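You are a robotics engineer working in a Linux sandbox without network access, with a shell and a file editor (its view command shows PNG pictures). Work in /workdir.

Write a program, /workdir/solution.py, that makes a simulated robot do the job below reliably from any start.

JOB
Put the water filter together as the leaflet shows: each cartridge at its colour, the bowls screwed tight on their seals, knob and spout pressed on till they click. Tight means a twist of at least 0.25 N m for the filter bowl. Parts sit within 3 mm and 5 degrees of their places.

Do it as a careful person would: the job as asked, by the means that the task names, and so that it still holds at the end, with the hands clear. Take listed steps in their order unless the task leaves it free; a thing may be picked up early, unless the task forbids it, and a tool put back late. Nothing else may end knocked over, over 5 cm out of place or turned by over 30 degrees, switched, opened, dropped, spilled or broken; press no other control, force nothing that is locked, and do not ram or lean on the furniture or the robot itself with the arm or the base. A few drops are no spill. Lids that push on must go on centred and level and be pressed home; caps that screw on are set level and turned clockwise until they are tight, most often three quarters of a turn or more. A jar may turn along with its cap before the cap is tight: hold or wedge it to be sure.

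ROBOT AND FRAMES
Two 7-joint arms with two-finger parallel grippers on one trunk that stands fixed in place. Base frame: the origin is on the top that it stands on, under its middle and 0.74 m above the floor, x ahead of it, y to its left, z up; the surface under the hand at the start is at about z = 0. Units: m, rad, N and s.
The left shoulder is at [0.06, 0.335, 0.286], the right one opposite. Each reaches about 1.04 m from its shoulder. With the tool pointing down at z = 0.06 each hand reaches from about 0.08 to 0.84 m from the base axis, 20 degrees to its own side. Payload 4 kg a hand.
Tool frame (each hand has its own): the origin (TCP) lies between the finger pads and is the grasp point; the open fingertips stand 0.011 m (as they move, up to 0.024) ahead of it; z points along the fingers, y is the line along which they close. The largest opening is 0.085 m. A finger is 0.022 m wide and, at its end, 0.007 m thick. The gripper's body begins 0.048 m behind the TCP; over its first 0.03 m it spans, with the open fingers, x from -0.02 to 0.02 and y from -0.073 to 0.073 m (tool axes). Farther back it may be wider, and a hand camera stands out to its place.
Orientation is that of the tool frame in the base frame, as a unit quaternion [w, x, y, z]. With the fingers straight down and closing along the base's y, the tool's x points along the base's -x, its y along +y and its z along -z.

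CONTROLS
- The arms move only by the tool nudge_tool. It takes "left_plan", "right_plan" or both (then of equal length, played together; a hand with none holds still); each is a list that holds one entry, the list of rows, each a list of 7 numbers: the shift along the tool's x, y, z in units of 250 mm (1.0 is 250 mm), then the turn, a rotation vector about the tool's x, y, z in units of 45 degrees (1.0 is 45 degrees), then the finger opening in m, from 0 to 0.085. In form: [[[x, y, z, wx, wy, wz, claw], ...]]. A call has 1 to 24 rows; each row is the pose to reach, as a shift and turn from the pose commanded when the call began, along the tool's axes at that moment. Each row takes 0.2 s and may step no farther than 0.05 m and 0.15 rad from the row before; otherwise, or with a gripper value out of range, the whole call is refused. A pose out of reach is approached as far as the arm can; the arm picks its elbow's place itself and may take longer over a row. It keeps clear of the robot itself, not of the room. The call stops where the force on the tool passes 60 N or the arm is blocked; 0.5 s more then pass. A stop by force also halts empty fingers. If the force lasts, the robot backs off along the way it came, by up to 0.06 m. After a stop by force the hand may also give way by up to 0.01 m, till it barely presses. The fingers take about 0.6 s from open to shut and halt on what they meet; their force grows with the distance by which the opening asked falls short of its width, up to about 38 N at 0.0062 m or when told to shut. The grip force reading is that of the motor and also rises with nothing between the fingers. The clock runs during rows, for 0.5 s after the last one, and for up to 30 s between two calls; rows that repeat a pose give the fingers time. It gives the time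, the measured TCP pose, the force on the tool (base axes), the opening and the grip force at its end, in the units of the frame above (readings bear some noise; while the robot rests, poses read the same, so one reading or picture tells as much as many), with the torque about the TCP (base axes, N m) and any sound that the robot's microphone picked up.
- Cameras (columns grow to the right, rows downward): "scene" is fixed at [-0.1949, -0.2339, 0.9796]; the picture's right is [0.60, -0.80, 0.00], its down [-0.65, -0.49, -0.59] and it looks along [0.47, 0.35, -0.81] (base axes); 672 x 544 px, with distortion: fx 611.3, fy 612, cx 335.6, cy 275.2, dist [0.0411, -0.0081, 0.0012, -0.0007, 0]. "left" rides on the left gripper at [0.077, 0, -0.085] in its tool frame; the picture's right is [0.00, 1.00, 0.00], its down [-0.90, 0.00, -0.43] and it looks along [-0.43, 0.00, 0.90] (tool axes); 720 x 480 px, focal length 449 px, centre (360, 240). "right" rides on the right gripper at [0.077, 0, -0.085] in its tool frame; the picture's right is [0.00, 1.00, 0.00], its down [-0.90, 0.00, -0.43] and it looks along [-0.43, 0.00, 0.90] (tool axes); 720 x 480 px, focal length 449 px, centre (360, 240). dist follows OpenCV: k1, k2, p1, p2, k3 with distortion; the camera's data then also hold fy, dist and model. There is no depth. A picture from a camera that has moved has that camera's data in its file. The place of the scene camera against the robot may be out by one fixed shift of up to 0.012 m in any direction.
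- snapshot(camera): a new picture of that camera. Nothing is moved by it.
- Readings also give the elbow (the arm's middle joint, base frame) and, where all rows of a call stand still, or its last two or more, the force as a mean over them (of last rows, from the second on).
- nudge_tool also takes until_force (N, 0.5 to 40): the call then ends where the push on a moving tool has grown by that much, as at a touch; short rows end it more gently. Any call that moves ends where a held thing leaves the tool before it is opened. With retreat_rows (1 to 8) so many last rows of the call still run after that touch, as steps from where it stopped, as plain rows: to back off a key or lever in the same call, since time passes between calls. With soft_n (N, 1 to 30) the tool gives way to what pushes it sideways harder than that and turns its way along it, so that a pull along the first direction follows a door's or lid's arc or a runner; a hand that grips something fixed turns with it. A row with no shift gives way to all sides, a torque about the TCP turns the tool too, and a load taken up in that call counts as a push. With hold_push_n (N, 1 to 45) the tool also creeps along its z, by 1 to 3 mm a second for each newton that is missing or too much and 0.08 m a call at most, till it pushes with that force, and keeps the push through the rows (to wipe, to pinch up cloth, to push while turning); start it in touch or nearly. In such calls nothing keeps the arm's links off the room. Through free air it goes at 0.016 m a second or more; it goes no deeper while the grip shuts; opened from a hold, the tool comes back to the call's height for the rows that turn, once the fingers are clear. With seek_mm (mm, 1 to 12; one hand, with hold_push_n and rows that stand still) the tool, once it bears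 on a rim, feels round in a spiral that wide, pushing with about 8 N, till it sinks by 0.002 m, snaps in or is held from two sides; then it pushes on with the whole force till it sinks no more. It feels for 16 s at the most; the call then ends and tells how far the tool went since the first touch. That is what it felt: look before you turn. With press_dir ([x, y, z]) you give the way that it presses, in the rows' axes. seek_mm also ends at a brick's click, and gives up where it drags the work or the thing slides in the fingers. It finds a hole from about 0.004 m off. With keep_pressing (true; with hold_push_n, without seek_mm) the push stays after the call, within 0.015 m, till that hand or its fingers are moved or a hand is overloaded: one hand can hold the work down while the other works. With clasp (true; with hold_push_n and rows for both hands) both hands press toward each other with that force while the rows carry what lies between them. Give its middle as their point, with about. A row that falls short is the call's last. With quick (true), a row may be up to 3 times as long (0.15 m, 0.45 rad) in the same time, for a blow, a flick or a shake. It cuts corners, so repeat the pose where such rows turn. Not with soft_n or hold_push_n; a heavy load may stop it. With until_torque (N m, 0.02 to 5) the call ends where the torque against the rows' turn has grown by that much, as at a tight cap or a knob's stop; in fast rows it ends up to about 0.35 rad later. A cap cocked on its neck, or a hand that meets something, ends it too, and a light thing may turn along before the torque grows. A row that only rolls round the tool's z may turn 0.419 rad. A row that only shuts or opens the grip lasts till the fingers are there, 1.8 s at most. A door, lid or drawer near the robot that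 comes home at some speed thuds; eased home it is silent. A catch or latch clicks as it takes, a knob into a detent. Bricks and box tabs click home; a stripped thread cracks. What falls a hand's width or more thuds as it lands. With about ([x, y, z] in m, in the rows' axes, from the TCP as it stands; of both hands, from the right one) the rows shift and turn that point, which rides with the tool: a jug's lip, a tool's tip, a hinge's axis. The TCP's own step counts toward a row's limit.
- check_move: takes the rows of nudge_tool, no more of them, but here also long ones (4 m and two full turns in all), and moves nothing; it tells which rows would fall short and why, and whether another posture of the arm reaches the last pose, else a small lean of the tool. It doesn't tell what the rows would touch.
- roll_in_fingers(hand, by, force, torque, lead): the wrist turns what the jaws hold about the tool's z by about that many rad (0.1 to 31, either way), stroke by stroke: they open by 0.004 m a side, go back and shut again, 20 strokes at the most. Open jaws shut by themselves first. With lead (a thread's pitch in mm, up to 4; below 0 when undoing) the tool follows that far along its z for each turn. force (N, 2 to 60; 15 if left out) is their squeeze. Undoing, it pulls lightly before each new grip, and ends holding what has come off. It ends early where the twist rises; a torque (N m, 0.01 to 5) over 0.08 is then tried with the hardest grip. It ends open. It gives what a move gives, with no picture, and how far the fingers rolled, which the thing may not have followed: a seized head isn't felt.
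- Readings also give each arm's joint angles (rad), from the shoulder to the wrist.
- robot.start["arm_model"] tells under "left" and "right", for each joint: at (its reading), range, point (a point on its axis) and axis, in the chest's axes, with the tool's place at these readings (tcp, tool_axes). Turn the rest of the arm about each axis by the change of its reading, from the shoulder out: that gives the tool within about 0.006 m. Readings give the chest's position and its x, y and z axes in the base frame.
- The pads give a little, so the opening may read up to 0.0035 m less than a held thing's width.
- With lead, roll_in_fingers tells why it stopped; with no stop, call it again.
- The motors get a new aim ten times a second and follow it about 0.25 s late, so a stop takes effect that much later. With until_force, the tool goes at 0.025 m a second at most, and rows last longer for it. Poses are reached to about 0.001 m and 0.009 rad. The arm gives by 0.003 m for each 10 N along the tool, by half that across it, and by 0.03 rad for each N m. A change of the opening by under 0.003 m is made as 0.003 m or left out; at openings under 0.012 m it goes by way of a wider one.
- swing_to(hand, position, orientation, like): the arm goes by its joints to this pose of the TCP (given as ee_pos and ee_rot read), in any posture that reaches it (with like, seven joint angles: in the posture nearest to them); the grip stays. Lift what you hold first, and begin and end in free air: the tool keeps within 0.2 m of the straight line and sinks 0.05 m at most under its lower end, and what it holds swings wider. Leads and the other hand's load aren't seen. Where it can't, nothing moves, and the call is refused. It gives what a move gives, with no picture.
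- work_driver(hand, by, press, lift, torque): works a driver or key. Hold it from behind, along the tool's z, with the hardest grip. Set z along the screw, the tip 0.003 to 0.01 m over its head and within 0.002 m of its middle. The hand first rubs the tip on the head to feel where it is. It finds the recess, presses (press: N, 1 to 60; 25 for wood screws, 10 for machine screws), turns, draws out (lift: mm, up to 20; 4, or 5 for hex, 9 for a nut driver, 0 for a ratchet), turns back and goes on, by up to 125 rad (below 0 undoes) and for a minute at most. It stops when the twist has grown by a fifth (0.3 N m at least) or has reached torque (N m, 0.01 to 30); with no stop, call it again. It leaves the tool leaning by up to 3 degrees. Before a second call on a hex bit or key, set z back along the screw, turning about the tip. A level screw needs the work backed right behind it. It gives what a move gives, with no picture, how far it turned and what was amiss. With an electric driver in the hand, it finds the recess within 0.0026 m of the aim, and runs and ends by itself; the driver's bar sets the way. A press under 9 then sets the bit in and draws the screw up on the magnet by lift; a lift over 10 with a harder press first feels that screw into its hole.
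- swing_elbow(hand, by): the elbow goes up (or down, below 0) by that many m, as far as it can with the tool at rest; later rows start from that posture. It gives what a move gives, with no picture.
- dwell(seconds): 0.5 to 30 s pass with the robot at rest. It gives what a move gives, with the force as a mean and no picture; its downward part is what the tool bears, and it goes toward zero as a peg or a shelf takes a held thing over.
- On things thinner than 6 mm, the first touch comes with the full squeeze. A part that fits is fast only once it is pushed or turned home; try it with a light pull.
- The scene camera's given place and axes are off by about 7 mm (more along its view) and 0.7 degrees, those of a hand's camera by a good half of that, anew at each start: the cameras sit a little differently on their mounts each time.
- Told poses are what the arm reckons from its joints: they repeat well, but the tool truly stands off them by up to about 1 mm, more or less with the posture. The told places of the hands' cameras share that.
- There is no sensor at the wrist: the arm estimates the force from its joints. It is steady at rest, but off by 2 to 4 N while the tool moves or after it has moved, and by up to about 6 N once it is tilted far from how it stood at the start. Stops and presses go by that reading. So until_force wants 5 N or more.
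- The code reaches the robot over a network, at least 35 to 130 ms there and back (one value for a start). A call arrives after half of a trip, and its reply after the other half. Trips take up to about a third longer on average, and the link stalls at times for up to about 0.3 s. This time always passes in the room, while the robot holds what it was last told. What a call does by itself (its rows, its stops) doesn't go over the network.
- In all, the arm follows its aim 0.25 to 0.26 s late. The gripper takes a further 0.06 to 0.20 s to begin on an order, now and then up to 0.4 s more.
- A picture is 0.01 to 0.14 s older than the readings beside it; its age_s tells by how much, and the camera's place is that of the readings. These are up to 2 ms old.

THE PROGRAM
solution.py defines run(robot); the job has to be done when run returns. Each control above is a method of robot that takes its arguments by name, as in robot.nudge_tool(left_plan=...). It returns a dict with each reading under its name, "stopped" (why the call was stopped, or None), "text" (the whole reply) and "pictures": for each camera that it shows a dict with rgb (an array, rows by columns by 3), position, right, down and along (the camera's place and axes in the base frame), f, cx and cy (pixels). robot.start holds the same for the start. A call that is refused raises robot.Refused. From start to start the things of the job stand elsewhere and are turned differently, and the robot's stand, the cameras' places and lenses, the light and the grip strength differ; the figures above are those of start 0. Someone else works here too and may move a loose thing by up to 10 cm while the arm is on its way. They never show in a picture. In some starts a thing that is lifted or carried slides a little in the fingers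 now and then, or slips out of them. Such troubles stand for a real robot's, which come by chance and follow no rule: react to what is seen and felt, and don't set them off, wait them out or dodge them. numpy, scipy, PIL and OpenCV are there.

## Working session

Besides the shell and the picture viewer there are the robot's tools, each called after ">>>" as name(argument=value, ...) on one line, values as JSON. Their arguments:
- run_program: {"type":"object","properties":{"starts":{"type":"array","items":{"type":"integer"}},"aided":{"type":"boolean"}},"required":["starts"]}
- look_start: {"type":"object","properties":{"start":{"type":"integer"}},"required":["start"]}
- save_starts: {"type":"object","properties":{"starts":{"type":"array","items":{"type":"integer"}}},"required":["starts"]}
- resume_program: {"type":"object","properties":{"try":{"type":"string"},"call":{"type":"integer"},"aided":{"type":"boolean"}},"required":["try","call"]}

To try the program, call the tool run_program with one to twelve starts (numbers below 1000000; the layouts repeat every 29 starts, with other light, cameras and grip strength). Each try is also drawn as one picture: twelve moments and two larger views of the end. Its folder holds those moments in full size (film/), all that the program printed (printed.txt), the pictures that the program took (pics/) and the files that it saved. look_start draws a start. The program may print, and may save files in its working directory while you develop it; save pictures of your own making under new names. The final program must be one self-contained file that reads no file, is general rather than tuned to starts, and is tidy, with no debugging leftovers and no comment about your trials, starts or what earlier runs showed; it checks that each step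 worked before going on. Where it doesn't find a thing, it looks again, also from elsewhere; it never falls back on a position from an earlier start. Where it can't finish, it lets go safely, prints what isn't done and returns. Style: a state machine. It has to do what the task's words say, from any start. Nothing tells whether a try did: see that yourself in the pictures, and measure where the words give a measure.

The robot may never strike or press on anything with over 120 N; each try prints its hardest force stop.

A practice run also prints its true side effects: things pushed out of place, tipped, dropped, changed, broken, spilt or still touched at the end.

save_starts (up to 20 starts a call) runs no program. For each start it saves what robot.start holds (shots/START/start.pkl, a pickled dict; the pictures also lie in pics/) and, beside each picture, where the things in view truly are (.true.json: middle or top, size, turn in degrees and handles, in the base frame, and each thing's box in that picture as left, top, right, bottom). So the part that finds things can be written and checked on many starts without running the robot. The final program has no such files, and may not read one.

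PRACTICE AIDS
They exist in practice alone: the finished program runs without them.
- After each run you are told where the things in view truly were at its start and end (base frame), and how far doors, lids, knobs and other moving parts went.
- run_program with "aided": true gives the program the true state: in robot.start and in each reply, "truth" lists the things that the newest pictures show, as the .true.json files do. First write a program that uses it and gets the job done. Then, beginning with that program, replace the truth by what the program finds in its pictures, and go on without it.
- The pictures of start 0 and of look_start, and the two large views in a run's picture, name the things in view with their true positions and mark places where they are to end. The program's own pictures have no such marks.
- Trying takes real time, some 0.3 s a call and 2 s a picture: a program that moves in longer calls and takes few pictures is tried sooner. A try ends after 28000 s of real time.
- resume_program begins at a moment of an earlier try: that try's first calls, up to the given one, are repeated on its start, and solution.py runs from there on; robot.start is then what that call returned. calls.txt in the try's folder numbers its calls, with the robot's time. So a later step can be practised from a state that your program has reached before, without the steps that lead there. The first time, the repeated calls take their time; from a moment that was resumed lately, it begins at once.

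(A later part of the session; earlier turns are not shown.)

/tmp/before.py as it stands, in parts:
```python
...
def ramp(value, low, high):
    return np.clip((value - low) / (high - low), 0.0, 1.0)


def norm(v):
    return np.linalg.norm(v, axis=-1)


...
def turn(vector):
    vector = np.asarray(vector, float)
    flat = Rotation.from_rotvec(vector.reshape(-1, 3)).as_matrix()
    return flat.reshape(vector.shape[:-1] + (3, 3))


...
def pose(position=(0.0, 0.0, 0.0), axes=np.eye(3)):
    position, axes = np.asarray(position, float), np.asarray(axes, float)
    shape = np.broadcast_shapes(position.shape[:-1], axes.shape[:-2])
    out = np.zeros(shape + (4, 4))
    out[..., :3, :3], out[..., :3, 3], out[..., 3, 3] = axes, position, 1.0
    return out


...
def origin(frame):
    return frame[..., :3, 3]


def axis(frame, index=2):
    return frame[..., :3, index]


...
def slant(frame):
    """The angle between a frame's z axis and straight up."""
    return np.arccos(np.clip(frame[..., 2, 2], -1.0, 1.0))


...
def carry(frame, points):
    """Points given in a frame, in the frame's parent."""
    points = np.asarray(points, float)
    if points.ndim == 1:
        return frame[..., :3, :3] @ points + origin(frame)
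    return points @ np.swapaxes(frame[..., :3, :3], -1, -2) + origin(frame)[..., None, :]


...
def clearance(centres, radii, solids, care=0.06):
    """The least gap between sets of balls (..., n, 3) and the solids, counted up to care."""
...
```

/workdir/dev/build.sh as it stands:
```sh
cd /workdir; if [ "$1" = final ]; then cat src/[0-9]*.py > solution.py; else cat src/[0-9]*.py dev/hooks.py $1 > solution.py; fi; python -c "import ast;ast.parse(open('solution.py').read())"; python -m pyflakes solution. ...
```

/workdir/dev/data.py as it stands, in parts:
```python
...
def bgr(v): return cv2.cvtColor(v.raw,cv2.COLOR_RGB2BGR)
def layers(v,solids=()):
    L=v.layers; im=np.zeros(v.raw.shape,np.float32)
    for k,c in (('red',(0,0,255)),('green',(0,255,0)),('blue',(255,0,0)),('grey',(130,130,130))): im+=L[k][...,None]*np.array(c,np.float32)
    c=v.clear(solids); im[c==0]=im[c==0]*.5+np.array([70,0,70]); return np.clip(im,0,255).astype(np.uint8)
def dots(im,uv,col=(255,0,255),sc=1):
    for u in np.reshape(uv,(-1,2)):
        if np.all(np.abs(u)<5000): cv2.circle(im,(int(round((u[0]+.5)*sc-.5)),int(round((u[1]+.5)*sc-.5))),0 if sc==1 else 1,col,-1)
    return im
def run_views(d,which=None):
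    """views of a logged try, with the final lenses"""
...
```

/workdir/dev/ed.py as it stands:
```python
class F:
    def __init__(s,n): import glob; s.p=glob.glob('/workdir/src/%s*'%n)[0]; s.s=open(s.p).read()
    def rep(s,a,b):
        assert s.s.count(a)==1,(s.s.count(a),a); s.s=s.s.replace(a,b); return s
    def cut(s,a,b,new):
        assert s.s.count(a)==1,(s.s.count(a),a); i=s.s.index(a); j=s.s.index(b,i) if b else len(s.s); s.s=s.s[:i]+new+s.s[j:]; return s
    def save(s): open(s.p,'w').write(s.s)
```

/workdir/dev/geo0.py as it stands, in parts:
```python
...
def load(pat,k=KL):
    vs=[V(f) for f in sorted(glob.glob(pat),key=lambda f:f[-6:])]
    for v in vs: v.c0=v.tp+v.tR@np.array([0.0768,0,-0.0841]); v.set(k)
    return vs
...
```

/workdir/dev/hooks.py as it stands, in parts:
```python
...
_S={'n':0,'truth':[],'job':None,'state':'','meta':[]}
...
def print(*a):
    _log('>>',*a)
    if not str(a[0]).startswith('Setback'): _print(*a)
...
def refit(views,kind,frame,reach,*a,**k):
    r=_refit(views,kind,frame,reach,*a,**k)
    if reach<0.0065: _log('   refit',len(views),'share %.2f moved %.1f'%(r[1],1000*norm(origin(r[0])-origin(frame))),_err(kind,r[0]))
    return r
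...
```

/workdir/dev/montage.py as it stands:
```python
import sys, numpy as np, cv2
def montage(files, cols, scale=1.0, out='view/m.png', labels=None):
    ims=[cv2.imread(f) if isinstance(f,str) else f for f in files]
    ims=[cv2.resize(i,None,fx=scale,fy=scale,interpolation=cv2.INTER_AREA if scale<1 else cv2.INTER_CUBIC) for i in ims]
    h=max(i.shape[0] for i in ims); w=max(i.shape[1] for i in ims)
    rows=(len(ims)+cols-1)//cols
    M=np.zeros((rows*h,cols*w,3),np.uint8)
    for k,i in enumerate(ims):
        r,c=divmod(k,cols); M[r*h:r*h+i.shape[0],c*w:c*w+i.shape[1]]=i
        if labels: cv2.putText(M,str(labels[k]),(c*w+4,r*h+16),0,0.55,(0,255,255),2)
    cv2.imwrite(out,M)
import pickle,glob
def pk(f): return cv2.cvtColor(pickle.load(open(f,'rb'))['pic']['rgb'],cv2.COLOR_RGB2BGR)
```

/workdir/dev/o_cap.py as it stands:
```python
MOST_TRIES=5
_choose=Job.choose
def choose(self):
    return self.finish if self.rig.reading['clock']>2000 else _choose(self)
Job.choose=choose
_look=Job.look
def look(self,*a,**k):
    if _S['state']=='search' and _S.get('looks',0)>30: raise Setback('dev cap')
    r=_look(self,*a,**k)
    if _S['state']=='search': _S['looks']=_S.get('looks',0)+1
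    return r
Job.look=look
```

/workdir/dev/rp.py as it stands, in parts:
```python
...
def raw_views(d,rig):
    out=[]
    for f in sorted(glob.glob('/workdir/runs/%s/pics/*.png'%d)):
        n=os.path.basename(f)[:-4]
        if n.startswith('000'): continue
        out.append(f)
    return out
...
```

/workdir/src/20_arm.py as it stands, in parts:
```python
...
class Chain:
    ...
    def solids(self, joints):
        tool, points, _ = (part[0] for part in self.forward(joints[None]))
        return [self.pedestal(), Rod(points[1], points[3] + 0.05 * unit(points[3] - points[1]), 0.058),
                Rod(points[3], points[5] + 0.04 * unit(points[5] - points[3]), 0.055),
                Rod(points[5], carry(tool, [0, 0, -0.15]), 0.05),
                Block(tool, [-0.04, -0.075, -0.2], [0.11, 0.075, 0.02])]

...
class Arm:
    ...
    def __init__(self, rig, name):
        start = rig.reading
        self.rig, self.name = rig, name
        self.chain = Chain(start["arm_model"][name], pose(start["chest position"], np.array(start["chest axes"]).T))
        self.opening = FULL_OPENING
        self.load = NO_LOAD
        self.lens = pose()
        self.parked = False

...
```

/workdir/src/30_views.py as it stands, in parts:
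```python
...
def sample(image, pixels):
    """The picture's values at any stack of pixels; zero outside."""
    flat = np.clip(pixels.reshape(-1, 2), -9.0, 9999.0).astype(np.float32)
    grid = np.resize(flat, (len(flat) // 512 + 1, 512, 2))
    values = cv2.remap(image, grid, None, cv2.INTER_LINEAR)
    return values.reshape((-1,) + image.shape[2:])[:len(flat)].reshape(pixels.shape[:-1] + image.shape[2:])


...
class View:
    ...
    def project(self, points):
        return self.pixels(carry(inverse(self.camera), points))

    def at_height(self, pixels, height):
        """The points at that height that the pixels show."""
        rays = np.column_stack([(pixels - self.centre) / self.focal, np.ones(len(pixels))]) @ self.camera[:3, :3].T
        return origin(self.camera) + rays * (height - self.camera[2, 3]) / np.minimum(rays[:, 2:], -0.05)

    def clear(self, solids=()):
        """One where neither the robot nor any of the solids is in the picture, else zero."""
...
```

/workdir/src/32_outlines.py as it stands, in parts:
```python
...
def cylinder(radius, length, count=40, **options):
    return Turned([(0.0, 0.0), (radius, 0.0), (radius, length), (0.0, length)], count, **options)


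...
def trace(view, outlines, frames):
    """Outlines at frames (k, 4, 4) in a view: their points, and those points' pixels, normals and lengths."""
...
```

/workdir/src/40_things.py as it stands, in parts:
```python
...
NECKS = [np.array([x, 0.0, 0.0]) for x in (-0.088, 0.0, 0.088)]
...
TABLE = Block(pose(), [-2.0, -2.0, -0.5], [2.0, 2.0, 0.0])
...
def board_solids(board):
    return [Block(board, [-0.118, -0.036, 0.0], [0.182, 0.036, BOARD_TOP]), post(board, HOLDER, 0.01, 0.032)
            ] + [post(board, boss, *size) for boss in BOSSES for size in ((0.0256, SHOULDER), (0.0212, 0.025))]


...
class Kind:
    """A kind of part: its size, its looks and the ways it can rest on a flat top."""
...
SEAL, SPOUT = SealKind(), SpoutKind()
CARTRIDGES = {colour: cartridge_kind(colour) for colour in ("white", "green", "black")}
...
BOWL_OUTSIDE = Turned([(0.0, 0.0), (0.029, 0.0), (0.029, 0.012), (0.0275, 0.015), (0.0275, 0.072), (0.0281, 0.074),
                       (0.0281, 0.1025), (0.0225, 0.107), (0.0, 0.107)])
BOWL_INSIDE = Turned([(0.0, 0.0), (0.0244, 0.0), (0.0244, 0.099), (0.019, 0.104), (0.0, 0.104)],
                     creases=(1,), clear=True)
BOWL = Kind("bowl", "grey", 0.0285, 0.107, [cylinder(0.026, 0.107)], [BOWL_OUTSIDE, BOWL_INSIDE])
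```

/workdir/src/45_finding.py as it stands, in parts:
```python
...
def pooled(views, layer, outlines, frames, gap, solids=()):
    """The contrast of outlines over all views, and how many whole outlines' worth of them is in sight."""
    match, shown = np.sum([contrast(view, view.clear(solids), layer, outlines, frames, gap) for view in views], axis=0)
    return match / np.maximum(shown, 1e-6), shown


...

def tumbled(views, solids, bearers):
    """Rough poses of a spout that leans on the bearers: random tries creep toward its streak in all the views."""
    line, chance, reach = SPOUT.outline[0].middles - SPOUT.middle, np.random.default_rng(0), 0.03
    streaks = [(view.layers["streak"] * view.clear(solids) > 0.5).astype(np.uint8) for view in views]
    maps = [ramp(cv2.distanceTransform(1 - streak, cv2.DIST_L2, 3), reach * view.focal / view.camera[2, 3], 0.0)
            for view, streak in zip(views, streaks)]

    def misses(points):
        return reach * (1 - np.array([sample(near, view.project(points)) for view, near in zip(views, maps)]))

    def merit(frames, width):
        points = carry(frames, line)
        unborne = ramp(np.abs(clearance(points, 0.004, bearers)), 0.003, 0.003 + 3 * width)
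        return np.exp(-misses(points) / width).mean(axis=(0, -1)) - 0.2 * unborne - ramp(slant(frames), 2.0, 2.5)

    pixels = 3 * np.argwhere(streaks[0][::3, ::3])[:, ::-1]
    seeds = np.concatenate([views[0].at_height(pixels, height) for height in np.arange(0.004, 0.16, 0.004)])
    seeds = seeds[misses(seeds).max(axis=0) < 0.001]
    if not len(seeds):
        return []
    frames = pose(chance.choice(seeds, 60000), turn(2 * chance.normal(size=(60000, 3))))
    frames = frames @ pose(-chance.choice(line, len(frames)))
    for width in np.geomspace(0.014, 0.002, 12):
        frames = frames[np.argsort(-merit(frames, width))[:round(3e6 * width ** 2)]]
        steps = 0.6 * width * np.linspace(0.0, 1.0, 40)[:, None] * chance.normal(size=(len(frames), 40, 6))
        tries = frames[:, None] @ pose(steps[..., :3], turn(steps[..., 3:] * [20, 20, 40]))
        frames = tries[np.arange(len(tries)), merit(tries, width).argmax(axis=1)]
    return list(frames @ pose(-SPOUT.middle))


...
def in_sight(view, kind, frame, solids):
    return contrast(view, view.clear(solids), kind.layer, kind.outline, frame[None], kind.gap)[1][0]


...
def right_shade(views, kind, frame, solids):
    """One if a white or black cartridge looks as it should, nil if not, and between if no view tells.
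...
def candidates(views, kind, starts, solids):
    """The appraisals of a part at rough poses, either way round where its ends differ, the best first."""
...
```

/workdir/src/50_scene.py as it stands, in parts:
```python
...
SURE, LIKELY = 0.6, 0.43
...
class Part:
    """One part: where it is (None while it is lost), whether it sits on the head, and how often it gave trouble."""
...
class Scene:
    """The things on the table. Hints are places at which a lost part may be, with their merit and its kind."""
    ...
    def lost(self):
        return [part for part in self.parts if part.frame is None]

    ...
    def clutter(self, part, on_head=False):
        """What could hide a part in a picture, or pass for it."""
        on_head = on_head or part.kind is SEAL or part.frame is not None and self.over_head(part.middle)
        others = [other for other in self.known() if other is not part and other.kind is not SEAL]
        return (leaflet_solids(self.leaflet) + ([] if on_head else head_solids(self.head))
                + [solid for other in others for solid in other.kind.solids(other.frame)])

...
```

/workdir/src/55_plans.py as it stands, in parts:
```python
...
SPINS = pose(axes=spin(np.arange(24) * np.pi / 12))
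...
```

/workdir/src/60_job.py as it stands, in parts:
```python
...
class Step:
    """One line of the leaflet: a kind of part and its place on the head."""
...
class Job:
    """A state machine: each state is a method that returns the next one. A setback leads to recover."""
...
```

View /workdir/view/m.png

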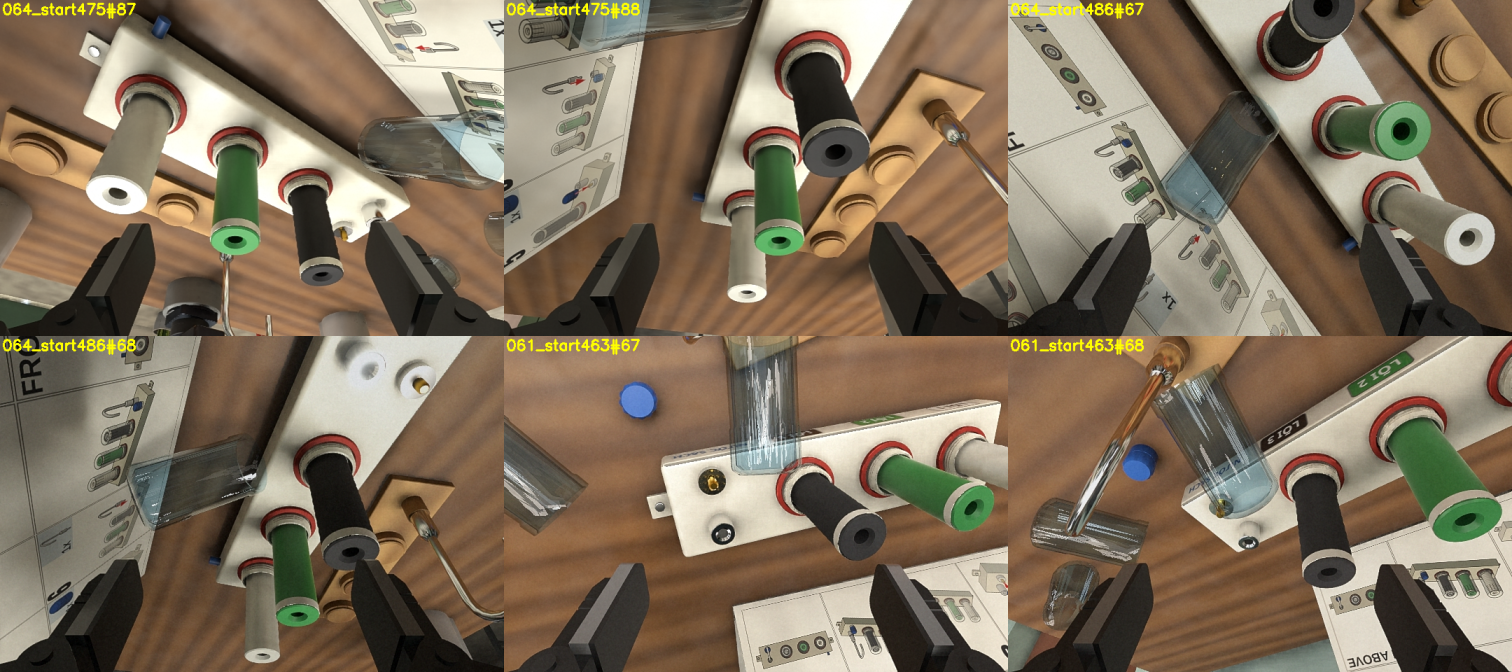

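```bash
cd /workdir/dev; cp -r ../src /tmp/src_079; python - <<'E'
from ed import F
F('40').rep('''BOWL = Kind("bowl", "grey", 0.0285, 0.107, [cylinder(0.026, 0.107)], [BOWL_OUTSIDE, BOWL_INSIDE])
''','''BOWL = Kind("bowl", "grey", 0.0285, 0.107, [cylinder(0.026, 0.107)], [BOWL_OUTSIDE, BOWL_INSIDE])
CYLINDERS = [*CARTRIDGES.values(), BOWL]
''').save()
F('45').rep('''def tumbled(views, solids, bearers):
    """Rough poses of a spout that leans on the bearers: random tries creep toward its streak in all the views."""
    line, chance, reach = SPOUT.outline[0].middles - SPOUT.middle, np.random.default_rng(0), 0.03
''','''def creep(seeds, points, merit, count):
    """Random poses that bring one of the points onto a seed creep toward the best merit in ever smaller steps."""
    if not len(seeds):
        return np.zeros((0, 4, 4))
    chance = np.random.default_rng(0)
    frames = pose(chance.choice(seeds, count), turn(2 * chance.normal(size=(count, 3))))
    frames = frames @ pose(-chance.choice(points, count))
    for width in np.geomspace(0.014, 0.002, 12):
        frames = frames[np.argsort(-merit(frames, width))[:round(50 * count * width ** 2)]]
        steps = 0.6 * width * np.linspace(0.0, 1.0, 40)[:, None] * chance.normal(size=(len(frames), 40, 6))
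        tries = frames[:, None] @ pose(steps[..., :3], turn(steps[..., 3:] * [20, 20, 40]))
        frames = tries[np.arange(len(tries)), merit(tries, width).argmax(axis=1)]
    return frames


def propped(views, kind, props):
    """Rough poses of a cartridge or a bowl that leans on the props, from as much of it as shows against the table."""
    core = kind.core - kind.middle
    rings = np.linspace(-1.0, 1.0, 6)[:, None, None] * kind.middle + kind.radius * axis(SPINS[::3], 0)
    signs = [(2 * view.layers[kind.layer] - 1) * view.clear(props) for view in views]

    def merit(frames, width):
        flat, match = frames.reshape(-1, 4, 4), 0.0
        for view, sign in zip(views, signs):
            _, pixels, normals, lengths = trace(view, kind.rough, flat @ pose(-kind.middle))
            step = normals * ((0.002 + width) * view.focal / norm(origin(flat) - origin(view.camera)))[:, None, None]
            edge = np.minimum(sample(sign, pixels - step), -sample(sign, pixels + step))
            match += np.sum(lengths * edge, axis=1) / (lengths.sum(axis=1) + 1e-9) / len(views)
        gaps = [clearance(carry(flat, half), -0.003, [TABLE] + props) for half in rings.reshape(2, -1, 3)]
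        return (match - 0.3 * ramp(np.abs(gaps), 0.005, 0.005 + 3 * width).sum(axis=0)).reshape(frames.shape[:-2])

    seeds = np.concatenate([view.at_height(6 * np.argwhere(cv2.erode(sign, np.ones((13, 13)))[::6, ::6] > 0)[:, ::-1],
                                           height) for view, sign in zip(views, signs)
                            for height in np.arange(0.015, 0.09, 0.01)])
    shown = np.min([sample(sign, view.project(seeds)) for view, sign in zip(views, signs)], axis=0) >= 0
    near = np.abs(clearance(seeds[:, None], 0.0, props, care=0.1) - 0.045) < 0.04
    frames = creep(seeds[shown & near], core, merit, 20000)
    return list(frames[merit(frames, 0.002) > 0.12] @ pose(-kind.middle))


def tumbled(views, solids, bearers):
    """Rough poses of a spout that leans on the bearers, from its streak in all the views."""
    line, reach = SPOUT.outline[0].middles - SPOUT.middle, 0.03
''').rep('''    seeds = seeds[misses(seeds).max(axis=0) < 0.001]
    if not len(seeds):
        return []
    frames = pose(chance.choice(seeds, 60000), turn(2 * chance.normal(size=(60000, 3))))
    frames = frames @ pose(-chance.choice(line, len(frames)))
    for width in np.geomspace(0.014, 0.002, 12):
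        frames = frames[np.argsort(-merit(frames, width))[:round(3e6 * width ** 2)]]
        steps = 0.6 * width * np.linspace(0.0, 1.0, 40)[:, None] * chance.normal(size=(len(frames), 40, 6))
        tries = frames[:, None] @ pose(steps[..., :3], turn(steps[..., 3:] * [20, 20, 40]))
        frames = tries[np.arange(len(tries)), merit(tries, width).argmax(axis=1)]
    return list(frames @ pose(-SPOUT.middle))
''','''    return list(creep(seeds[misses(seeds).max(axis=0) < 0.001], line, merit, 60000) @ pose(-SPOUT.middle))
''').save()
E
cat fake.py | head -30
cat > pr1.py <<'E'
from data import *
def scene_of(v):
    s=Scene(v.arm.rig); x=v.meta; s.head=x['heads'][v.arm.name]; s.leaflet=x['leaflet']; s.board=x['board']
    for p,(n,f,seated) in zip(s.parts,x['parts']): p.frame,p.seated=f,seated
    return s
CASES=[('079_start556',CARTRIDGES['white'],[(42,43),(43,44),(42,44)],[0.557,0.272,0.05]),('064_start475',BOWL,[(87,88),(88,89),(89,90)],None),('064_start486',BOWL,[(67,68),(68,69),(69,70)],None),('061_start463',BOWL,[(67,68),(68,69),(69,70)],None)]
if __name__=='__main__':
  ims=[]
  for d,kind,pairs,c in CASES:
    for pr in pairs:
        V=list(run_views(d,pr)); s=scene_of(V[0])
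        if c is None:
            t=[t for v in V for t in v.truth if 'bowl' in t['name'] and 12<t['tilt']<168 and abs(t['tilt']-90)>6][0]; cc=t['centre']
        else: cc=c; t={'tilt':None}
        for p in s.parts:
            if p.frame is not None and norm(p.middle-cc)<0.04 and p.kind is kind: p.frame=None
        cl=s.clutter(Part(kind))+board_solids(s.board); t0=time.time(); fr=propped(V,kind,cl); t0=time.time()-t0
        print(d,pr,'tilt',t['tilt'],'%.1fs'%t0,[(((carry(f,kind.middle)-cc)*1000).round().tolist(),round(np.degrees(slant(f)))) for f in fr])
        if pr==pairs[0]:
            for v in V:
                im=bgr(v)
                for f in fr[:1]: _,px,_,l=trace(v,kind.outline,f[None]); dots(im,px[0][l[0]>0],(0,0,255),1); [cv2.circle(im,tuple(int(a) for a in q),2,(0,0,255),-1) for q in px[0][l[0]>0]]
                im[v.clear(cl)==0]//=2; ims.append(im)
  m=np.vstack([np.hstack(ims[i:i+4]) for i in (0,4)]); cv2.imwrite('../view/m.png',cv2.resize(m,None,fx=.55,fy=.55,interpolation=cv2.INTER_AREA))
E
python pr1.py
```

```text
import pickle,sys,glob,time
def lib(parts=None):
    ns={'__name__':'lib'}
    import types
    m=types.ModuleType('lib'); sys.modules['lib']=m
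    for f in sorted(glob.glob('/workdir/src/[0-9]*.py')):
        exec(compile(open(f).read(),f,'exec'),m.__dict__)
    return m
class Fake:
    class Refused(Exception): pass
    def __init__(s,i): s.start=pickle.load(open(f'/workdir/shots/{i}/start.pkl','rb'))
079_start556 (42, 43) tilt None 4.3s [([-10.0, 2.0, 4.0], 154), ([-9.0, -1.0, 1.0], 155), ([-9.0, -0.0, -0.0], 154), ([7.0, 8.0, -23.0], 80)]
079_start556 (43, 44) tilt None 3.4s [([-5.0, 7.0, 4.0], 38), ([-6.0, 7.0, 3.0], 37), ([-5.0, 3.0, -2.0], 146), ([-5.0, 6.0, 1.0], 146)]
079_start556 (42, 44) tilt None 3.1s [([-5.0, 3.0, -2.0], 143), ([-7.0, 2.0, -5.0], 37), ([-6.0, 3.0, -2.0], 142), ([-6.0, 3.0, -2.0], 38)]
064_start475 (87, 88) tilt 138 2.9s [([8.0, -4.0, 4.0], 49), ([7.0, 0.0, 3.0], 132), ([-3.0, -5.0, -7.0], 133), ([1.0, -2.0, -2.0], 138)]
064_start475 (88, 89) tilt 138 3.0s [([8.0, 6.0, -23.0], 74), ([7.0, 6.0, -24.0], 75), ([4.0, -1.0, 1.0], 39), ([7.0, 5.0, -28.0], 80)]
064_start475 (89, 90) tilt 138 2.5s [([8.0, -1.0, -6.0], 134), ([7.0, -1.0, -5.0], 134), ([0.0, -4.0, 1.0], 32), ([4.0, -2.0, -1.0], 37)]
064_start486 (67, 68) tilt 59 2.8s [([-16.0, -3.0, -8.0], 65), ([-14.0, -2.0, -8.0], 71), ([-15.0, -3.0, -9.0], 118), ([-0.0, 2.0, -5.0], 69)]
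064_start486 (68, 69) tilt 59 3.0s [([-28.0, -5.0, -14.0], 66), ([0.0, 2.0, -3.0], 60), ([-12.0, -1.0, -10.0], 113), ([-11.0, -2.0, -7.0], 67)]
064_start486 (69, 70) tilt 59 2.8s [([-9.0, -2.0, -4.0], 75), ([-11.0, -2.0, -4.0], 111), ([-6.0, -1.0, -2.0], 74), ([-10.0, -2.0, -5.0], 103)]
061_start463 (67, 68) tilt 74 2.8s [([-10.0, 1.0, -4.0], 78), ([-9.0, 1.0, -6.0], 106), ([-11.0, 1.0, -4.0], 79), ([-11.0, 1.0, -3.0], 84)]
061_start463 (68, 69) tilt 74 3.0s [([-19.0, 1.0, -13.0], 92), ([9.0, -2.0, -2.0], 109), ([-2.0, -1.0, -7.0], 62), ([-20.0, -0.0, -18.0], 93)]
061_start463 (69, 70) tilt 74 2.9s [([11.0, -3.0, -11.0], 71), ([-5.0, -0.0, -12.0], 106), ([12.0, -3.0, -9.0], 117), ([11.0, -3.0, -9.0], 109)]
```

View /workdir/view/m.png

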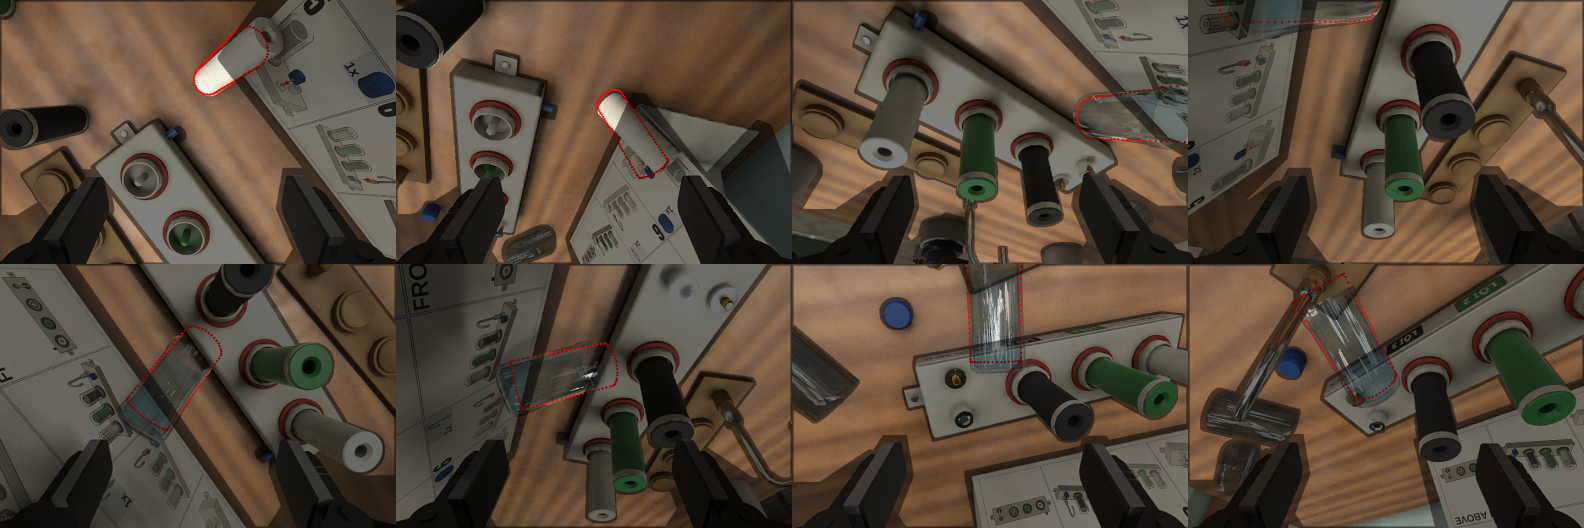

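```bash
cd /workdir/dev; python - <<'E'
from ed import F
F('45').rep('''def appraise(views, kind, frame, solids, resting=True):
    """Fits a part near a pose; returns how well edges and colour bear it out, from 0 to 1, and its frame.

    A colourless part stands out only against the table.
    """
''','''def leans(kind, frame):
    return kind in CYLINDERS and abs(math.sin(2 * slant(frame))) > 0.3


def appraise_leaning(views, kind, frame, solids):
    """What a part leans on lies behind it: its edges are sought there too, its colour only against the table."""
    hiding = [solid for solid in solids if clearance(carry(frame, kind.core), kind.radius, [solid]) > 0.025]
    views = [view for view in views if in_sight(view, kind, frame, hiding) > 0.3]
    if len(views) < 2:
        return 0.0, frame
    for reach in (0.014, 0.005):
        frame, share = refit(views, kind, frame, reach, hiding)
    match, shown = pooled(views, kind.layer, kind.outline, frame[None], kind.gap, solids)
    colour = match[0] * min(shown[0] / 0.5, 1.0)
    return (0.6 * share + 0.4 * colour) * right_shade(views, kind, frame, hiding), frame


def appraise(views, kind, frame, solids, resting=True):
    """Fits a part near a pose; returns how well edges and colour bear it out, from 0 to 1, and its frame.

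    A colourless part stands out only against the table.
    """
    if leans(kind, frame):
        return appraise_leaning(views, kind, frame, solids)
''').save()
E
cat > pr2.py <<'E'
from pr1 import *
from multiprocessing import Pool
def job(a):
    d,ki,pr,c=a; kind=CYLINDERS[ki]
    V=list(run_views(d,pr)); s=scene_of(V[0])
    if c is None:
        tt=[t for v in V for t in v.truth if 'bowl' in t['name'] and 12<t['tilt']<168 and abs(t['tilt']-90)>6]
        if not tt: return None
        t=tt[0]; cc=t['centre']
    else: cc=c; t={'tilt':None}
    for p in s.parts:
        if p.frame is not None and norm(p.middle-cc)<0.04 and p.kind is kind: p.frame=None
    cl=s.clutter(Part(kind)); t0=time.time(); fr=propped(V,kind,cl+board_solids(s.board)); F=candidates(V,kind,fr,cl); t0=time.time()-t0
    return ' '.join(map(str,(d,pr,'tilt',t['tilt'],'%.1fs'%t0,[(round(m,2),((carry(f,kind.middle)-cc)*1000).round().astype(int).tolist(),round(np.degrees(slant(f)))) for m,f in [(float(m),f) for m,f in F[:4]]])))
if __name__=='__main__':
    J=[(d,CYLINDERS.index(kind),pr,c) for d,kind,pairs,c in CASES for pr in pairs]
    with Pool(4) as P:
        for r in P.imap(job,J): print(r)
E
nproc; OMP_NUM_THREADS=1 python pr2.py
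```

```text
2
079_start556 (42, 43) tilt None 7.5s [(0.95, [-1, 1, 1], 139), (0.95, [-1, 1, 1], 139), (0.5, [6, 4, -20], 90)]
079_start556 (43, 44) tilt None 5.7s [(0.86, [0, 1, 1], 41), (0.85, [0, 1, 1], 139)]
079_start556 (42, 44) tilt None 6.8s [(0.9, [-1, 1, 0], 139)]
064_start475 (87, 88) tilt 138 8.2s [(0.77, [1, -1, -2], 139), (0.72, [7, 0, 5], 138), (0.7, [6, 0, 3], 41), (0.63, [3, -2, 0], 40)]
064_start475 (88, 89) tilt 138 8.1s [(0.82, [1, 0, -3], 139), (0.71, [8, 6, -17], 116), (0.71, [6, 0, 3], 41), (0.67, [10, 7, -20], 115)]
064_start475 (89, 90) tilt 138 8.7s [(0.8, [1, 0, -2], 139), (0.79, [1, 0, -2], 139), (0.74, [3, -1, 4], 38), (0.71, [1, 1, -5], 147)]
064_start486 (67, 68) tilt 59 8.8s [(0.86, [-1, 0, -1], 58), (0.86, [-1, 0, -1], 58), (0.85, [-5, -1, -4], 121), (0.83, [-5, -1, -4], 121)]
064_start486 (68, 69) tilt 59 8.3s [(0.87, [-2, 0, -2], 58), (0.87, [-1, 0, -2], 58), (0.82, [-5, -1, -4], 121), (0.82, [-5, -1, -4], 121)]
064_start486 (69, 70) tilt 59 6.7s [(0.83, [-1, 0, -1], 58), (0.81, [-7, -1, -4], 122)]
061_start463 (67, 68) tilt 74 6.6s [(0.89, [0, 0, 0], 74), (0.8, [-1, 0, 0], 105)]
061_start463 (68, 69) tilt 74 7.1s [(0.85, [0, 0, 0], 74), (0.85, [0, 0, 0], 74), (0.77, [0, 0, -1], 103), (0.77, [0, 0, 0], 106)]
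061_start463 (69, 70) tilt 74 5.5s [(0.8, [0, 0, -1], 74), (0.74, [2, -2, -7], 104), (0.72, [4, -2, -8], 75), (0.71, [1, -1, -7], 102)]
```

```bash
cd /workdir/dev; python - <<'E'
from ed import F
F('45').rep('''    if len(views) < 2:
        return 0.0, frame
    for reach in (0.014, 0.005):''','''    if not views:
        return 0.0, frame
    for reach in (0.014, 0.005):''').rep('''    colour = match[0] * min(shown[0] / 0.5, 1.0)
    return (0.6 * share + 0.4 * colour) * right_shade(views, kind, frame, hiding), frame
''','''    merit = (0.6 * share + 0.4 * match[0] * min(shown[0] / 0.5, 1.0)) * (1.0 if len(views) > 1 else 0.65)
    return merit * right_shade(views, kind, frame, hiding), frame
''').save()
F('50').rep('''        if kind is SPOUT and len(views) > 1 and not any(merit > SURE for merit, _ in found):
            found += candidates(views, kind, tumbled(views, clutter, self.solids(self.spout)), clutter)
''','''        if self.board is not None and len(views) > 1 and not any(merit > SURE for merit, _ in found):
            if kind is SPOUT:
                found += candidates(views, kind, tumbled(views, clutter, self.solids(self.spout)), clutter)
            elif kind in CYLINDERS:
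                props = self.clutter(Part(kind)) + board_solids(self.board)
                found += candidates(views, kind, propped(views, kind, props), clutter)
''').save()
F('60').rep('''unseen[np.argmax(company - 45 * norm(unseen - last))], [(0.4, tilt)]
''','''unseen[np.argmax(company - 45 * norm(unseen - last))], [(0.4, tilt)]
                    looks += [(0.4, 0.7 - tilt)] * (number > 0)
''').save()
E
cat > pr3.py <<'E'
# false finds: all known parts masked (A), or the examined part lost and looked for (B)
from pr1 import *
from multiprocessing import Pool
import random
def job(a):
    d,pr=a; V=list(run_views(d,pr)); s=scene_of(V[0]); out=[]
    if s.board is None or s.lost(): return ''
    props=s.clutter(Part(BOWL))+board_solids(s.board)
    for kind in (CARTRIDGES['white'],CARTRIDGES['black'],BOWL):
        F=candidates(V,kind,propped(V,kind,props),s.clutter(Part(kind)))
        if F and F[0][0]>0.35: out.append('%s %.2f at %s tilt %.0f'%(kind.name,F[0][0],(carry(F[0][1],kind.middle)*1000).round(),np.degrees(slant(F[0][1]))))
    return '%s %s %s'%(d,pr,out)
if __name__=='__main__':
    J=[]
    for f in sorted(glob.glob('/workdir/runs/07[9]*/meta.pkl')+glob.glob('/workdir/runs/06[45]*/meta.pkl')):
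        M=pickle.load(open(f,'rb'))
        J+=[(f.split('/')[-2],(i,i+1)) for i in range(len(M)-1) if M[i]['state']==M[i+1]['state']=='examine' and M[i]['step']==M[i+1]['step'] and all(p[1] is not None for p in M[i]['parts'])]
    random.Random(1).shuffle(J); print(len(J))
    with Pool(2) as P:
        for r in P.imap(job,J[:110]): print(r,flush=True)
E
OMP_NUM_THREADS=1 timeout 570 python pr3.py > /tmp/pr3.txt; wc -l /tmp/pr3.txt; grep -v '\[\]$' /tmp/pr3.txt
```

```text
111 /tmp/pr3.txt
328
065_start488 (31, 32) ['white cartridge 0.59 at [ 618. -297.   17.] tilt 85', 'bowl 0.68 at [ 611. -292.   27.] tilt 88']
064_start463 (76, 77) ['white cartridge 0.67 at [633. -30.  15.] tilt 84', 'bowl 0.37 at [641. -30.  30.] tilt 87']
064_start485 (64, 65) ['bowl 0.52 at [600. -41.  25.] tilt 84']
064_start487 (74, 75) ['white cartridge 0.62 at [540. -77.   9.] tilt 88']
064_start489 (48, 49) ['bowl 0.54 at [636. 307.  24.] tilt 86']
064_start480 (77, 78) ['white cartridge 0.63 at [893.  30.  27.] tilt 85']
064_start487 (54, 55) ['white cartridge 0.57 at [607. 309.  17.] tilt 83', 'bowl 0.55 at [596. 306.  22.] tilt 89']
064_start486 (112, 113) ['white cartridge 0.53 at [492.  84.  69.] tilt 128']
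065_start490 (31, 32) ['white cartridge 0.55 at [ 341. -192.   22.] tilt 94', 'bowl 0.64 at [ 334. -195.   28.] tilt 87']
064_start487 (115, 116) ['bowl 0.57 at [529. -78.  28.] tilt 87']
079_start557 (57, 58) ['white cartridge 0.55 at [ 520. -117.   77.] tilt 49', 'bowl 0.90 at [ 526. -123.   21.] tilt 90']
065_start486 (30, 31) ['white cartridge 0.37 at [ 790. -195.   16.] tilt 92']
064_start488 (59, 60) ['white cartridge 0.40 at [610. 119.  50.] tilt 67', 'bowl 0.61 at [600.  94.  22.] tilt 92']
```

```bash
cd /workdir/dev; python - <<'E'
from ed import F
F('50').rep('''                props = self.clutter(Part(kind)) + board_solids(self.board)
                found += candidates(views, kind, propped(views, kind, props), clutter)
''','''                starts = propped(views, kind, self.clutter(Part(kind)) + board_solids(self.board))
                found += [item for item in candidates(views, kind, starts, clutter) if leans(kind, item[1])]
''').save()
E
cat > mkres.py <<'E'
# python mkres.py RUN INDEX [only]: a dev override that takes up the state of a logged try at its picture INDEX
import sys,pickle,glob,os,numpy as np
d=glob.glob('/workdir/runs/'+sys.argv[1]+'*')[0]; i=int(sys.argv[2]); M=pickle.load(open(d+'/meta.pkl','rb')); x=M[i]
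files=sorted([f for f in glob.glob(d+'/pics/*.png') if not os.path.basename(f).startswith('000_')],key=lambda f:int(os.path.basename(f).split('_')[0]))
L=lambda a: None if a is None else np.asarray(a).tolist()
lens={m['hand']:L(m['lens']) for m in M[:i+1]}
st=pickle.load(open(d+'/start.pkl','rb'))
state=dict(heads={k:L(v) for k,v in x['heads'].items()},lens=lens,leaflet=L(x['leaflet']),board=L(x['board']),parts=[(L(f),s) for n,f,s in x['parts']],step=x['step'],hand=x['hand'],
  eye=L(x['pic']['position']),along=L(x['pic']['along']),model=st['arm_model'])
open('o_res.py','w').write('''_ST=%r
_init=Job.__init__
def _i(self,robot):
    if 'arm_model' not in robot.start: robot.start['arm_model']=_ST['model']
    _init(self,robot)
Job.__init__=_i
def survey(self):
    s=self.scene; _S['job']=self; A=np.array
    for a in self.arms: a.lens=A(_ST['lens'][a.name]); self.heads[a]=s.head=A(_ST['heads'][a.name])
    s.leaflet,s.board=A(_ST['leaflet']),A(_ST['board']); self.rough=[]
    for p,(f,seated) in zip(s.parts,_ST['parts']): p.frame,p.seated=None if f is None else A(f),seated
    colours=dict(zip(('white','green','black'),NECKS)); necks=sorted(colours,key=lambda c:-norm(carry(s.head,colours[c])))
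    self.steps=[Step(f"{k.name} at the {c} neck",k,colours[c]) for ks in ([SEAL]*3,[CARTRIDGES[c] for c in necks],[BOWL]*3) for k,c in zip(ks,necks)]
    k=[q.name for q in self.steps].index(_ST['step']); self.steps=self.steps[k:k+1]
    e,a=A(_ST['eye']),A(_ST['along'])
    for p in s.lost(): s.hints.append((1.0,p.kind,e-a*e[2]/a[2]))
    return self.search
Job.survey=survey
MOST_TRIES=8
'''%state)
print(d,'call',int(os.path.basename(files[i]).split('_')[0]),x['state'],x['step'],[n for n,f,s in x['parts'] if f is None])
E
for a in "064_start475 87" "064_start486 67" "061_start463 67" "079_start556 42"; do python mkres.py $a; done; cd ..; sh dev/build.sh "dev/o_cap.py dev/o_res.py"; sed -n 300,306p runs/079_start556/calls.txt | cut -c1-150
```

```text
/workdir/runs/064_start475 call 554 search bowl at the white neck ['bowl']
/workdir/runs/064_start486 call 447 search bowl at the white neck ['bowl']
/workdir/runs/061_start463 call 437 search bowl at the white neck ['bowl']
/workdir/runs/079_start556 call 304 search white cartridge at the white neck ['white cartridge']
300 533.8 s swing_to
301 533.9 s check_move
302 538.3 s nudge_tool
303 538.4 s snapshot
304 538.8 s check_move
305 543.2 s nudge_tool
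306 543.4 s check_move
```

>>> resume_program(try="079_start556", call=304)

```text
start 556: the program ran to its end; ended at 661 s after 74 calls; force stops 0; side effects: none; picture: runs/080_start556/film.png
truly, at the start (base frame, m): rubber seal middle [0.271, 0.286, 0.023], turned -95.0 degrees; white cartridge middle [0.505, 0.273, 0.052], turned 111.0 degrees; rubber seal middle [0.264, 0.207, 0.023], turned -95.0 degrees; green cartridge middle [0.37, 0.518, 0.052], turned -95.0 degrees; rubber seal middle [0.257, 0.127, 0.023], turned -95.0 degrees; black cartridge middle [0.352, 0.343, 0.052], turned -20.0 degrees; filter bowl middle [0.167, -0.168, 0.028], turned 8.0 degrees; filter bowl middle [0.485, -0.14, 0.028], turned -33.0 degrees; filter bowl middle [0.341, -0.212, 0.028], turned -72.0 degrees; spout middle [0.248, 0.023, 0.086], turned -5.0 degrees; tap knob middle [0.282, -0.074, 0.013], turned -175.0 degrees; leaflet middle [0.665, 0.073, 0.133], turned -88.0 degrees; parts board middle [0.261, 0.175, 0.016], turned -95.0 degrees
truly, at the end (base frame, m): rubber seal middle [0.394, 0.052, 0.037], turned -115.0 degrees; white cartridge middle [0.396, 0.228, 0.086], turned 179.0 degrees; rubber seal middle [0.395, 0.228, 0.037], turned -131.0 degrees; green cartridge middle [0.37, 0.518, 0.052], turned -95.0 degrees; rubber seal middle [0.394, 0.14, 0.037], turned -91.0 degrees; black cartridge middle [0.352, 0.343, 0.052], turned -20.0 degrees; filter bowl middle [0.167, -0.168, 0.028], turned 8.0 degrees; filter bowl middle [0.485, -0.14, 0.028], turned -33.0 degrees; filter bowl middle [0.341, -0.212, 0.028], turned -72.0 degrees; spout middle [0.249, 0.023, 0.086], turned -5.0 degrees; tap knob middle [0.282, -0.074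, 0.013], turned -175.0 degrees
The water filter is put together.
setbacks 0
```

```bash
cd /workdir; cat runs/080_start556/log.txt; cd dev; python mkres.py 064_start475 87; cd ..; sh dev/build.sh "dev/o_cap.py dev/o_res.py"
```

```text
/workdir/runs/080_start556
 538.8 search  #0
 554.4    swing 
 555.2    refit 2 share 0.95 moved 0.2 at [557.0, 273.0, 50.0] tilt 139
 555.2    refit 2 share 0.95 moved 0.0 at [557.0, 273.0, 50.0] tilt 139
 555.2    lost []
 555.2 examine [white cartridge at the white neck] #2
 564.6    refit 2 share 0.95 moved 0.0 at [556.0, 272.0, 50.0] tilt 139
 564.6    refit 2 share 0.95 moved 0.0 at [556.0, 272.0, 50.0] tilt 139
 564.6    measure 2 0.97 
 564.6    at [556.0, 272.0, 50.0] tilt 139
 564.6 plan  #4
 564.6    right hold [19.0, 0.0, 42.0] tilt 70 STAGING [515.0, 399.0, -0.0] cpu 1.0
 564.6 pick  #4
 574.8    swing 
 577.4    swing 
 580.8    swing 
 582.4    offset [0.1, -1.5, 0.0] at [556.0, 271.0, 50.0] tilt 41
 589.1    feel short 0.6 z 54.9
 591.8    width 0.0359 48.9
 591.8 bring  #5
 595.2 lower  #5
 595.2    hand ['r'] expected at [515.0, 400.0, 102.0] tilt 0 fitted at [515.0, 399.0, 102.0] tilt 0
 602.9    TOUCH lower cartridge grew 1.1 abs 1.7 went 34.8
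 604.2    TOUCH lower cartridge grew 0.7 abs 2.5 went 0.6
 604.2    feel short 11.9 z 41.7
 606.7 examine [white cartridge at the white neck] #6
 611.8    swing 
 614.1    swing 
 617.3    swing 
 620.5    swing 
 628.6    measure 2 0.93 
 628.6    at [515.0, 400.0, 52.0] tilt 0
 628.6 plan  #8
 628.6    left hold [0.0, 0.0, 90.0] tilt -0 on head cpu 0.6
 628.6 pick  #8
 633.4    offset [0.0, -0.0, 0.0] at [515.0, 400.0, 52.0] tilt 0
 639.4    feel short 1.6 z 89.8
 642.2    width 0.0359 49.4
 642.2 bring  #9
 644.3 lower  #9
 644.3    hand ['l'] expected at [394.0, 229.0, 138.0] tilt 0 fitted at [394.0, 230.0, 137.0] tilt 0
 649.7    TOUCH lower cartridge grew 0.1 abs 2.3 went 36.5
 650.8    TOUCH lower cartridge grew -0.7 abs 1.6 went 0.2
 650.8    feel short 11.1 z 124.2
 653.0 check  #10
 654.6    sits share 0.80 moved 0.8 0.4 home at [395.0, 229.0, 86.0] tilt 0
 654.6 finish  #11
 658.2    swing 
 661.4    swing 
 661.4 >> The water filter is put together.
/workdir/runs/064_start475 call 554 search bowl at the white neck ['bowl']
```

>>> resume_program(try="064_start475", call=554)

```text
start 475: the program ran to its end; ended at 1096 s after 98 calls; force stops 0; side effects: none; picture: runs/081_start475/film.png
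truly, at the start (base frame, m): rubber seal middle [0.209, 0.298, 0.023], turned -90.0 degrees; white cartridge middle [0.325, 0.389, 0.052], turned 162.0 degrees; rubber seal middle [0.209, 0.218, 0.023], turned -90.0 degrees; green cartridge middle [0.397, 0.516, 0.052], turned 84.0 degrees; rubber seal middle [0.209, 0.138, 0.023], turned -90.0 degrees; black cartridge middle [0.211, 0.443, 0.052], turned 120.0 degrees; filter bowl middle [0.242, -0.136, 0.028], turned 130.0 degrees; filter bowl middle [0.458, -0.264, 0.028], turned 42.0 degrees; filter bowl middle [0.281, -0.275, 0.028], turned 117.0 degrees; spout middle [0.209, 0.034, 0.086], turned 0.0 degrees; tap knob middle [0.258, -0.045, 0.013], turned -63.0 degrees; leaflet middle [0.571, 0.075, 0.133], turned -95.0 degrees; parts board middle [0.209, 0.186, 0.016], turned -90.0 degrees
truly, at the end (base frame, m): rubber seal middle [0.344, 0.052, 0.037], turned -95.0 degrees; white cartridge middle [0.344, 0.227, 0.086], turned 27.0 degrees; rubber seal middle [0.344, 0.228, 0.037], turned -91.0 degrees; green cartridge middle [0.345, 0.14, 0.086], turned 18.0 degrees; black cartridge middle [0.346, 0.052, 0.086], turned 131.0 degrees; filter bowl middle [0.345, 0.228, 0.093], turned -116.0 degrees; filter bowl middle [0.458, -0.264, 0.028], turned 42.0 degrees; filter bowl middle [0.281, -0.275, 0.028], turned 117.0 degrees; spout middle [0.208, 0.034, 0.086], turned 1.0 degrees; tap knob middle [0.258, -0.045, 0.013], turned -63.0 degrees
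The water filter is put together.
setbacks 0
```

```bash
cd /workdir; grep -v "swing\|refit\|TOUCH" runs/081_start475/log.txt | head -30; cd dev; python mkres.py 064_start486 67; cd ..; sh dev/build.sh "dev/o_cap.py dev/o_res.py"
```

```text
/workdir/runs/081_start475
 857.5 search  #0
 887.2    LOSE bowl at [469.0, -264.0, 16.0] tilt 90
 903.4    lost []
 903.4 examine [bowl at the white neck] #9
 925.0    measure 2 0.81 
 925.0    at [458.0, 21.0, 55.0] tilt 139
 925.0 plan  #11
 925.0    left hold [-8.0, 0.0, 51.0] tilt -115 STAGING [478.0, 401.0, 29.0] cpu 0.7
 925.0 pick  #11
 936.0    feel short 0.3 z 61.8
 938.3    width 0.0567 35.8
 938.3 bring  #12
 942.1 lower  #12
 942.1    hand ['l'] expected at [423.0, 401.0, 77.0] tilt 90 fitted at [424.0, 401.0, 79.0] tilt 89
 948.5    feel short 11.5 z 34.8
 950.9 examine [bowl at the white neck] #13
 954.3    measure 2 0.83 
 954.3    at [425.0, 403.0, 29.0] tilt 90
 954.3 plan  #15
 954.3    left hold [-12.0, 0.0, 71.0] tilt -85 on head cpu 0.3
 954.3 pick  #15
 957.7    offset [-0.2, -0.2, -0.0] at [425.0, 403.0, 29.0] tilt 90
 963.3    feel short 0.8 z 39.7
 965.8    width 0.056 33.4
 965.8 bring  #16
 969.6 lower  #16
 969.6    hand ['l'] expected at [346.0, 228.0, 216.0] tilt 1 fitted at [347.0, 226.0, 216.0] tilt 1
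 979.6    feel short 12.4 z 119.0
 981.7 check  #17
/workdir/runs/064_start486 call 447 search bowl at the white neck ['bowl']
```

>>> resume_program(try="064_start486", call=447)

```text
start 486: the program ran to its end; ended at 890 s after 61 calls; force stops 0; side effects: none; picture: runs/082_start486/film.png
truly, at the start (base frame, m): rubber seal middle [0.229, 0.318, 0.023], turned -80.0 degrees; white cartridge middle [0.459, 0.414, 0.052], turned -46.0 degrees; rubber seal middle [0.242, 0.239, 0.023], turned -80.0 degrees; green cartridge middle [0.258, 0.504, 0.052], turned -31.0 degrees; rubber seal middle [0.256, 0.16, 0.023], turned -80.0 degrees; black cartridge middle [0.395, 0.378, 0.052], turned 117.0 degrees; filter bowl middle [0.299, -0.283, 0.028], turned -107.0 degrees; filter bowl middle [0.411, -0.147, 0.028], turned 95.0 degrees; filter bowl middle [0.439, -0.306, 0.028], turned 8.0 degrees; spout middle [0.273, 0.057, 0.086], turned 10.0 degrees; tap knob middle [0.244, -0.132, 0.013], turned -159.0 degrees; leaflet middle [0.621, 0.114, 0.133], turned -92.0 degrees; parts board middle [0.247, 0.207, 0.016], turned -80.0 degrees
truly, at the end (base frame, m): rubber seal middle [0.394, 0.053, 0.037], turned -96.0 degrees; white cartridge middle [0.395, 0.228, 0.086], turned -105.0 degrees; rubber seal middle [0.394, 0.228, 0.037], turned -82.0 degrees; green cartridge middle [0.394, 0.14, 0.086], turned -102.0 degrees; rubber seal middle [0.395, 0.14, 0.037], turned -80.0 degrees; black cartridge middle [0.395, 0.052, 0.086], turned 75.0 degrees; filter bowl middle [0.299, -0.283, 0.028], turned -107.0 degrees; filter bowl middle [0.395, 0.228, 0.093], turned 16.0 degrees; filter bowl middle [0.439, -0.306, 0.028],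 turned 8.0 degrees; spout middle [0.273, 0.056, 0.086], turned 9.0 degrees; tap knob middle [0.244, -0.132, 0.013], turned -159.0 degrees
The water filter is put together.
setbacks 0
```

```bash
cd /workdir; grep -v "swing\|refit\|TOUCH" runs/082_start486/log.txt | head -50; cd dev; python mkres.py 061_start463 67; cd ..; sh dev/build.sh "dev/o_cap.py dev/o_res.py"
```

```text
/workdir/runs/082_start486
 695.6 search  #0
 711.4    lost []
 711.4 examine [bowl at the white neck] #4
 722.7    measure 2 0.85 
 722.7    at [498.0, 95.0, 51.0] tilt 58
 722.7 plan  #6
 722.7    left hold [0.0, 0.0, 72.0] tilt -50 on head cpu 0.2
 722.7 pick  #6
 745.7    feel short 0.9 z 59.6
 748.3    width 0.0557 53.8
 748.3 bring  #7
 761.1 lower  #7
 761.1    hand ['l'] expected at [394.0, 229.0, 215.0] tilt 0 fitted at [394.0, 231.0, 217.0] tilt 2
 772.7    feel short 12.5 z 118.7
 775.2 check  #8
 775.2 screw [bowl at the white neck] #8
 781.4    feel short 0.8 z 137.3
 833.5   roll 12.008 None z 132.4 
 873.2   roll 6.824 the twist at the wrist rose to the torque asked for z 129.2 
 879.3    feel short 7.7 z 169.6
 880.3 finish  #8
 889.5 >> The water filter is put together.
/workdir/runs/061_start463 call 437 search bowl at the white neck ['bowl']
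```

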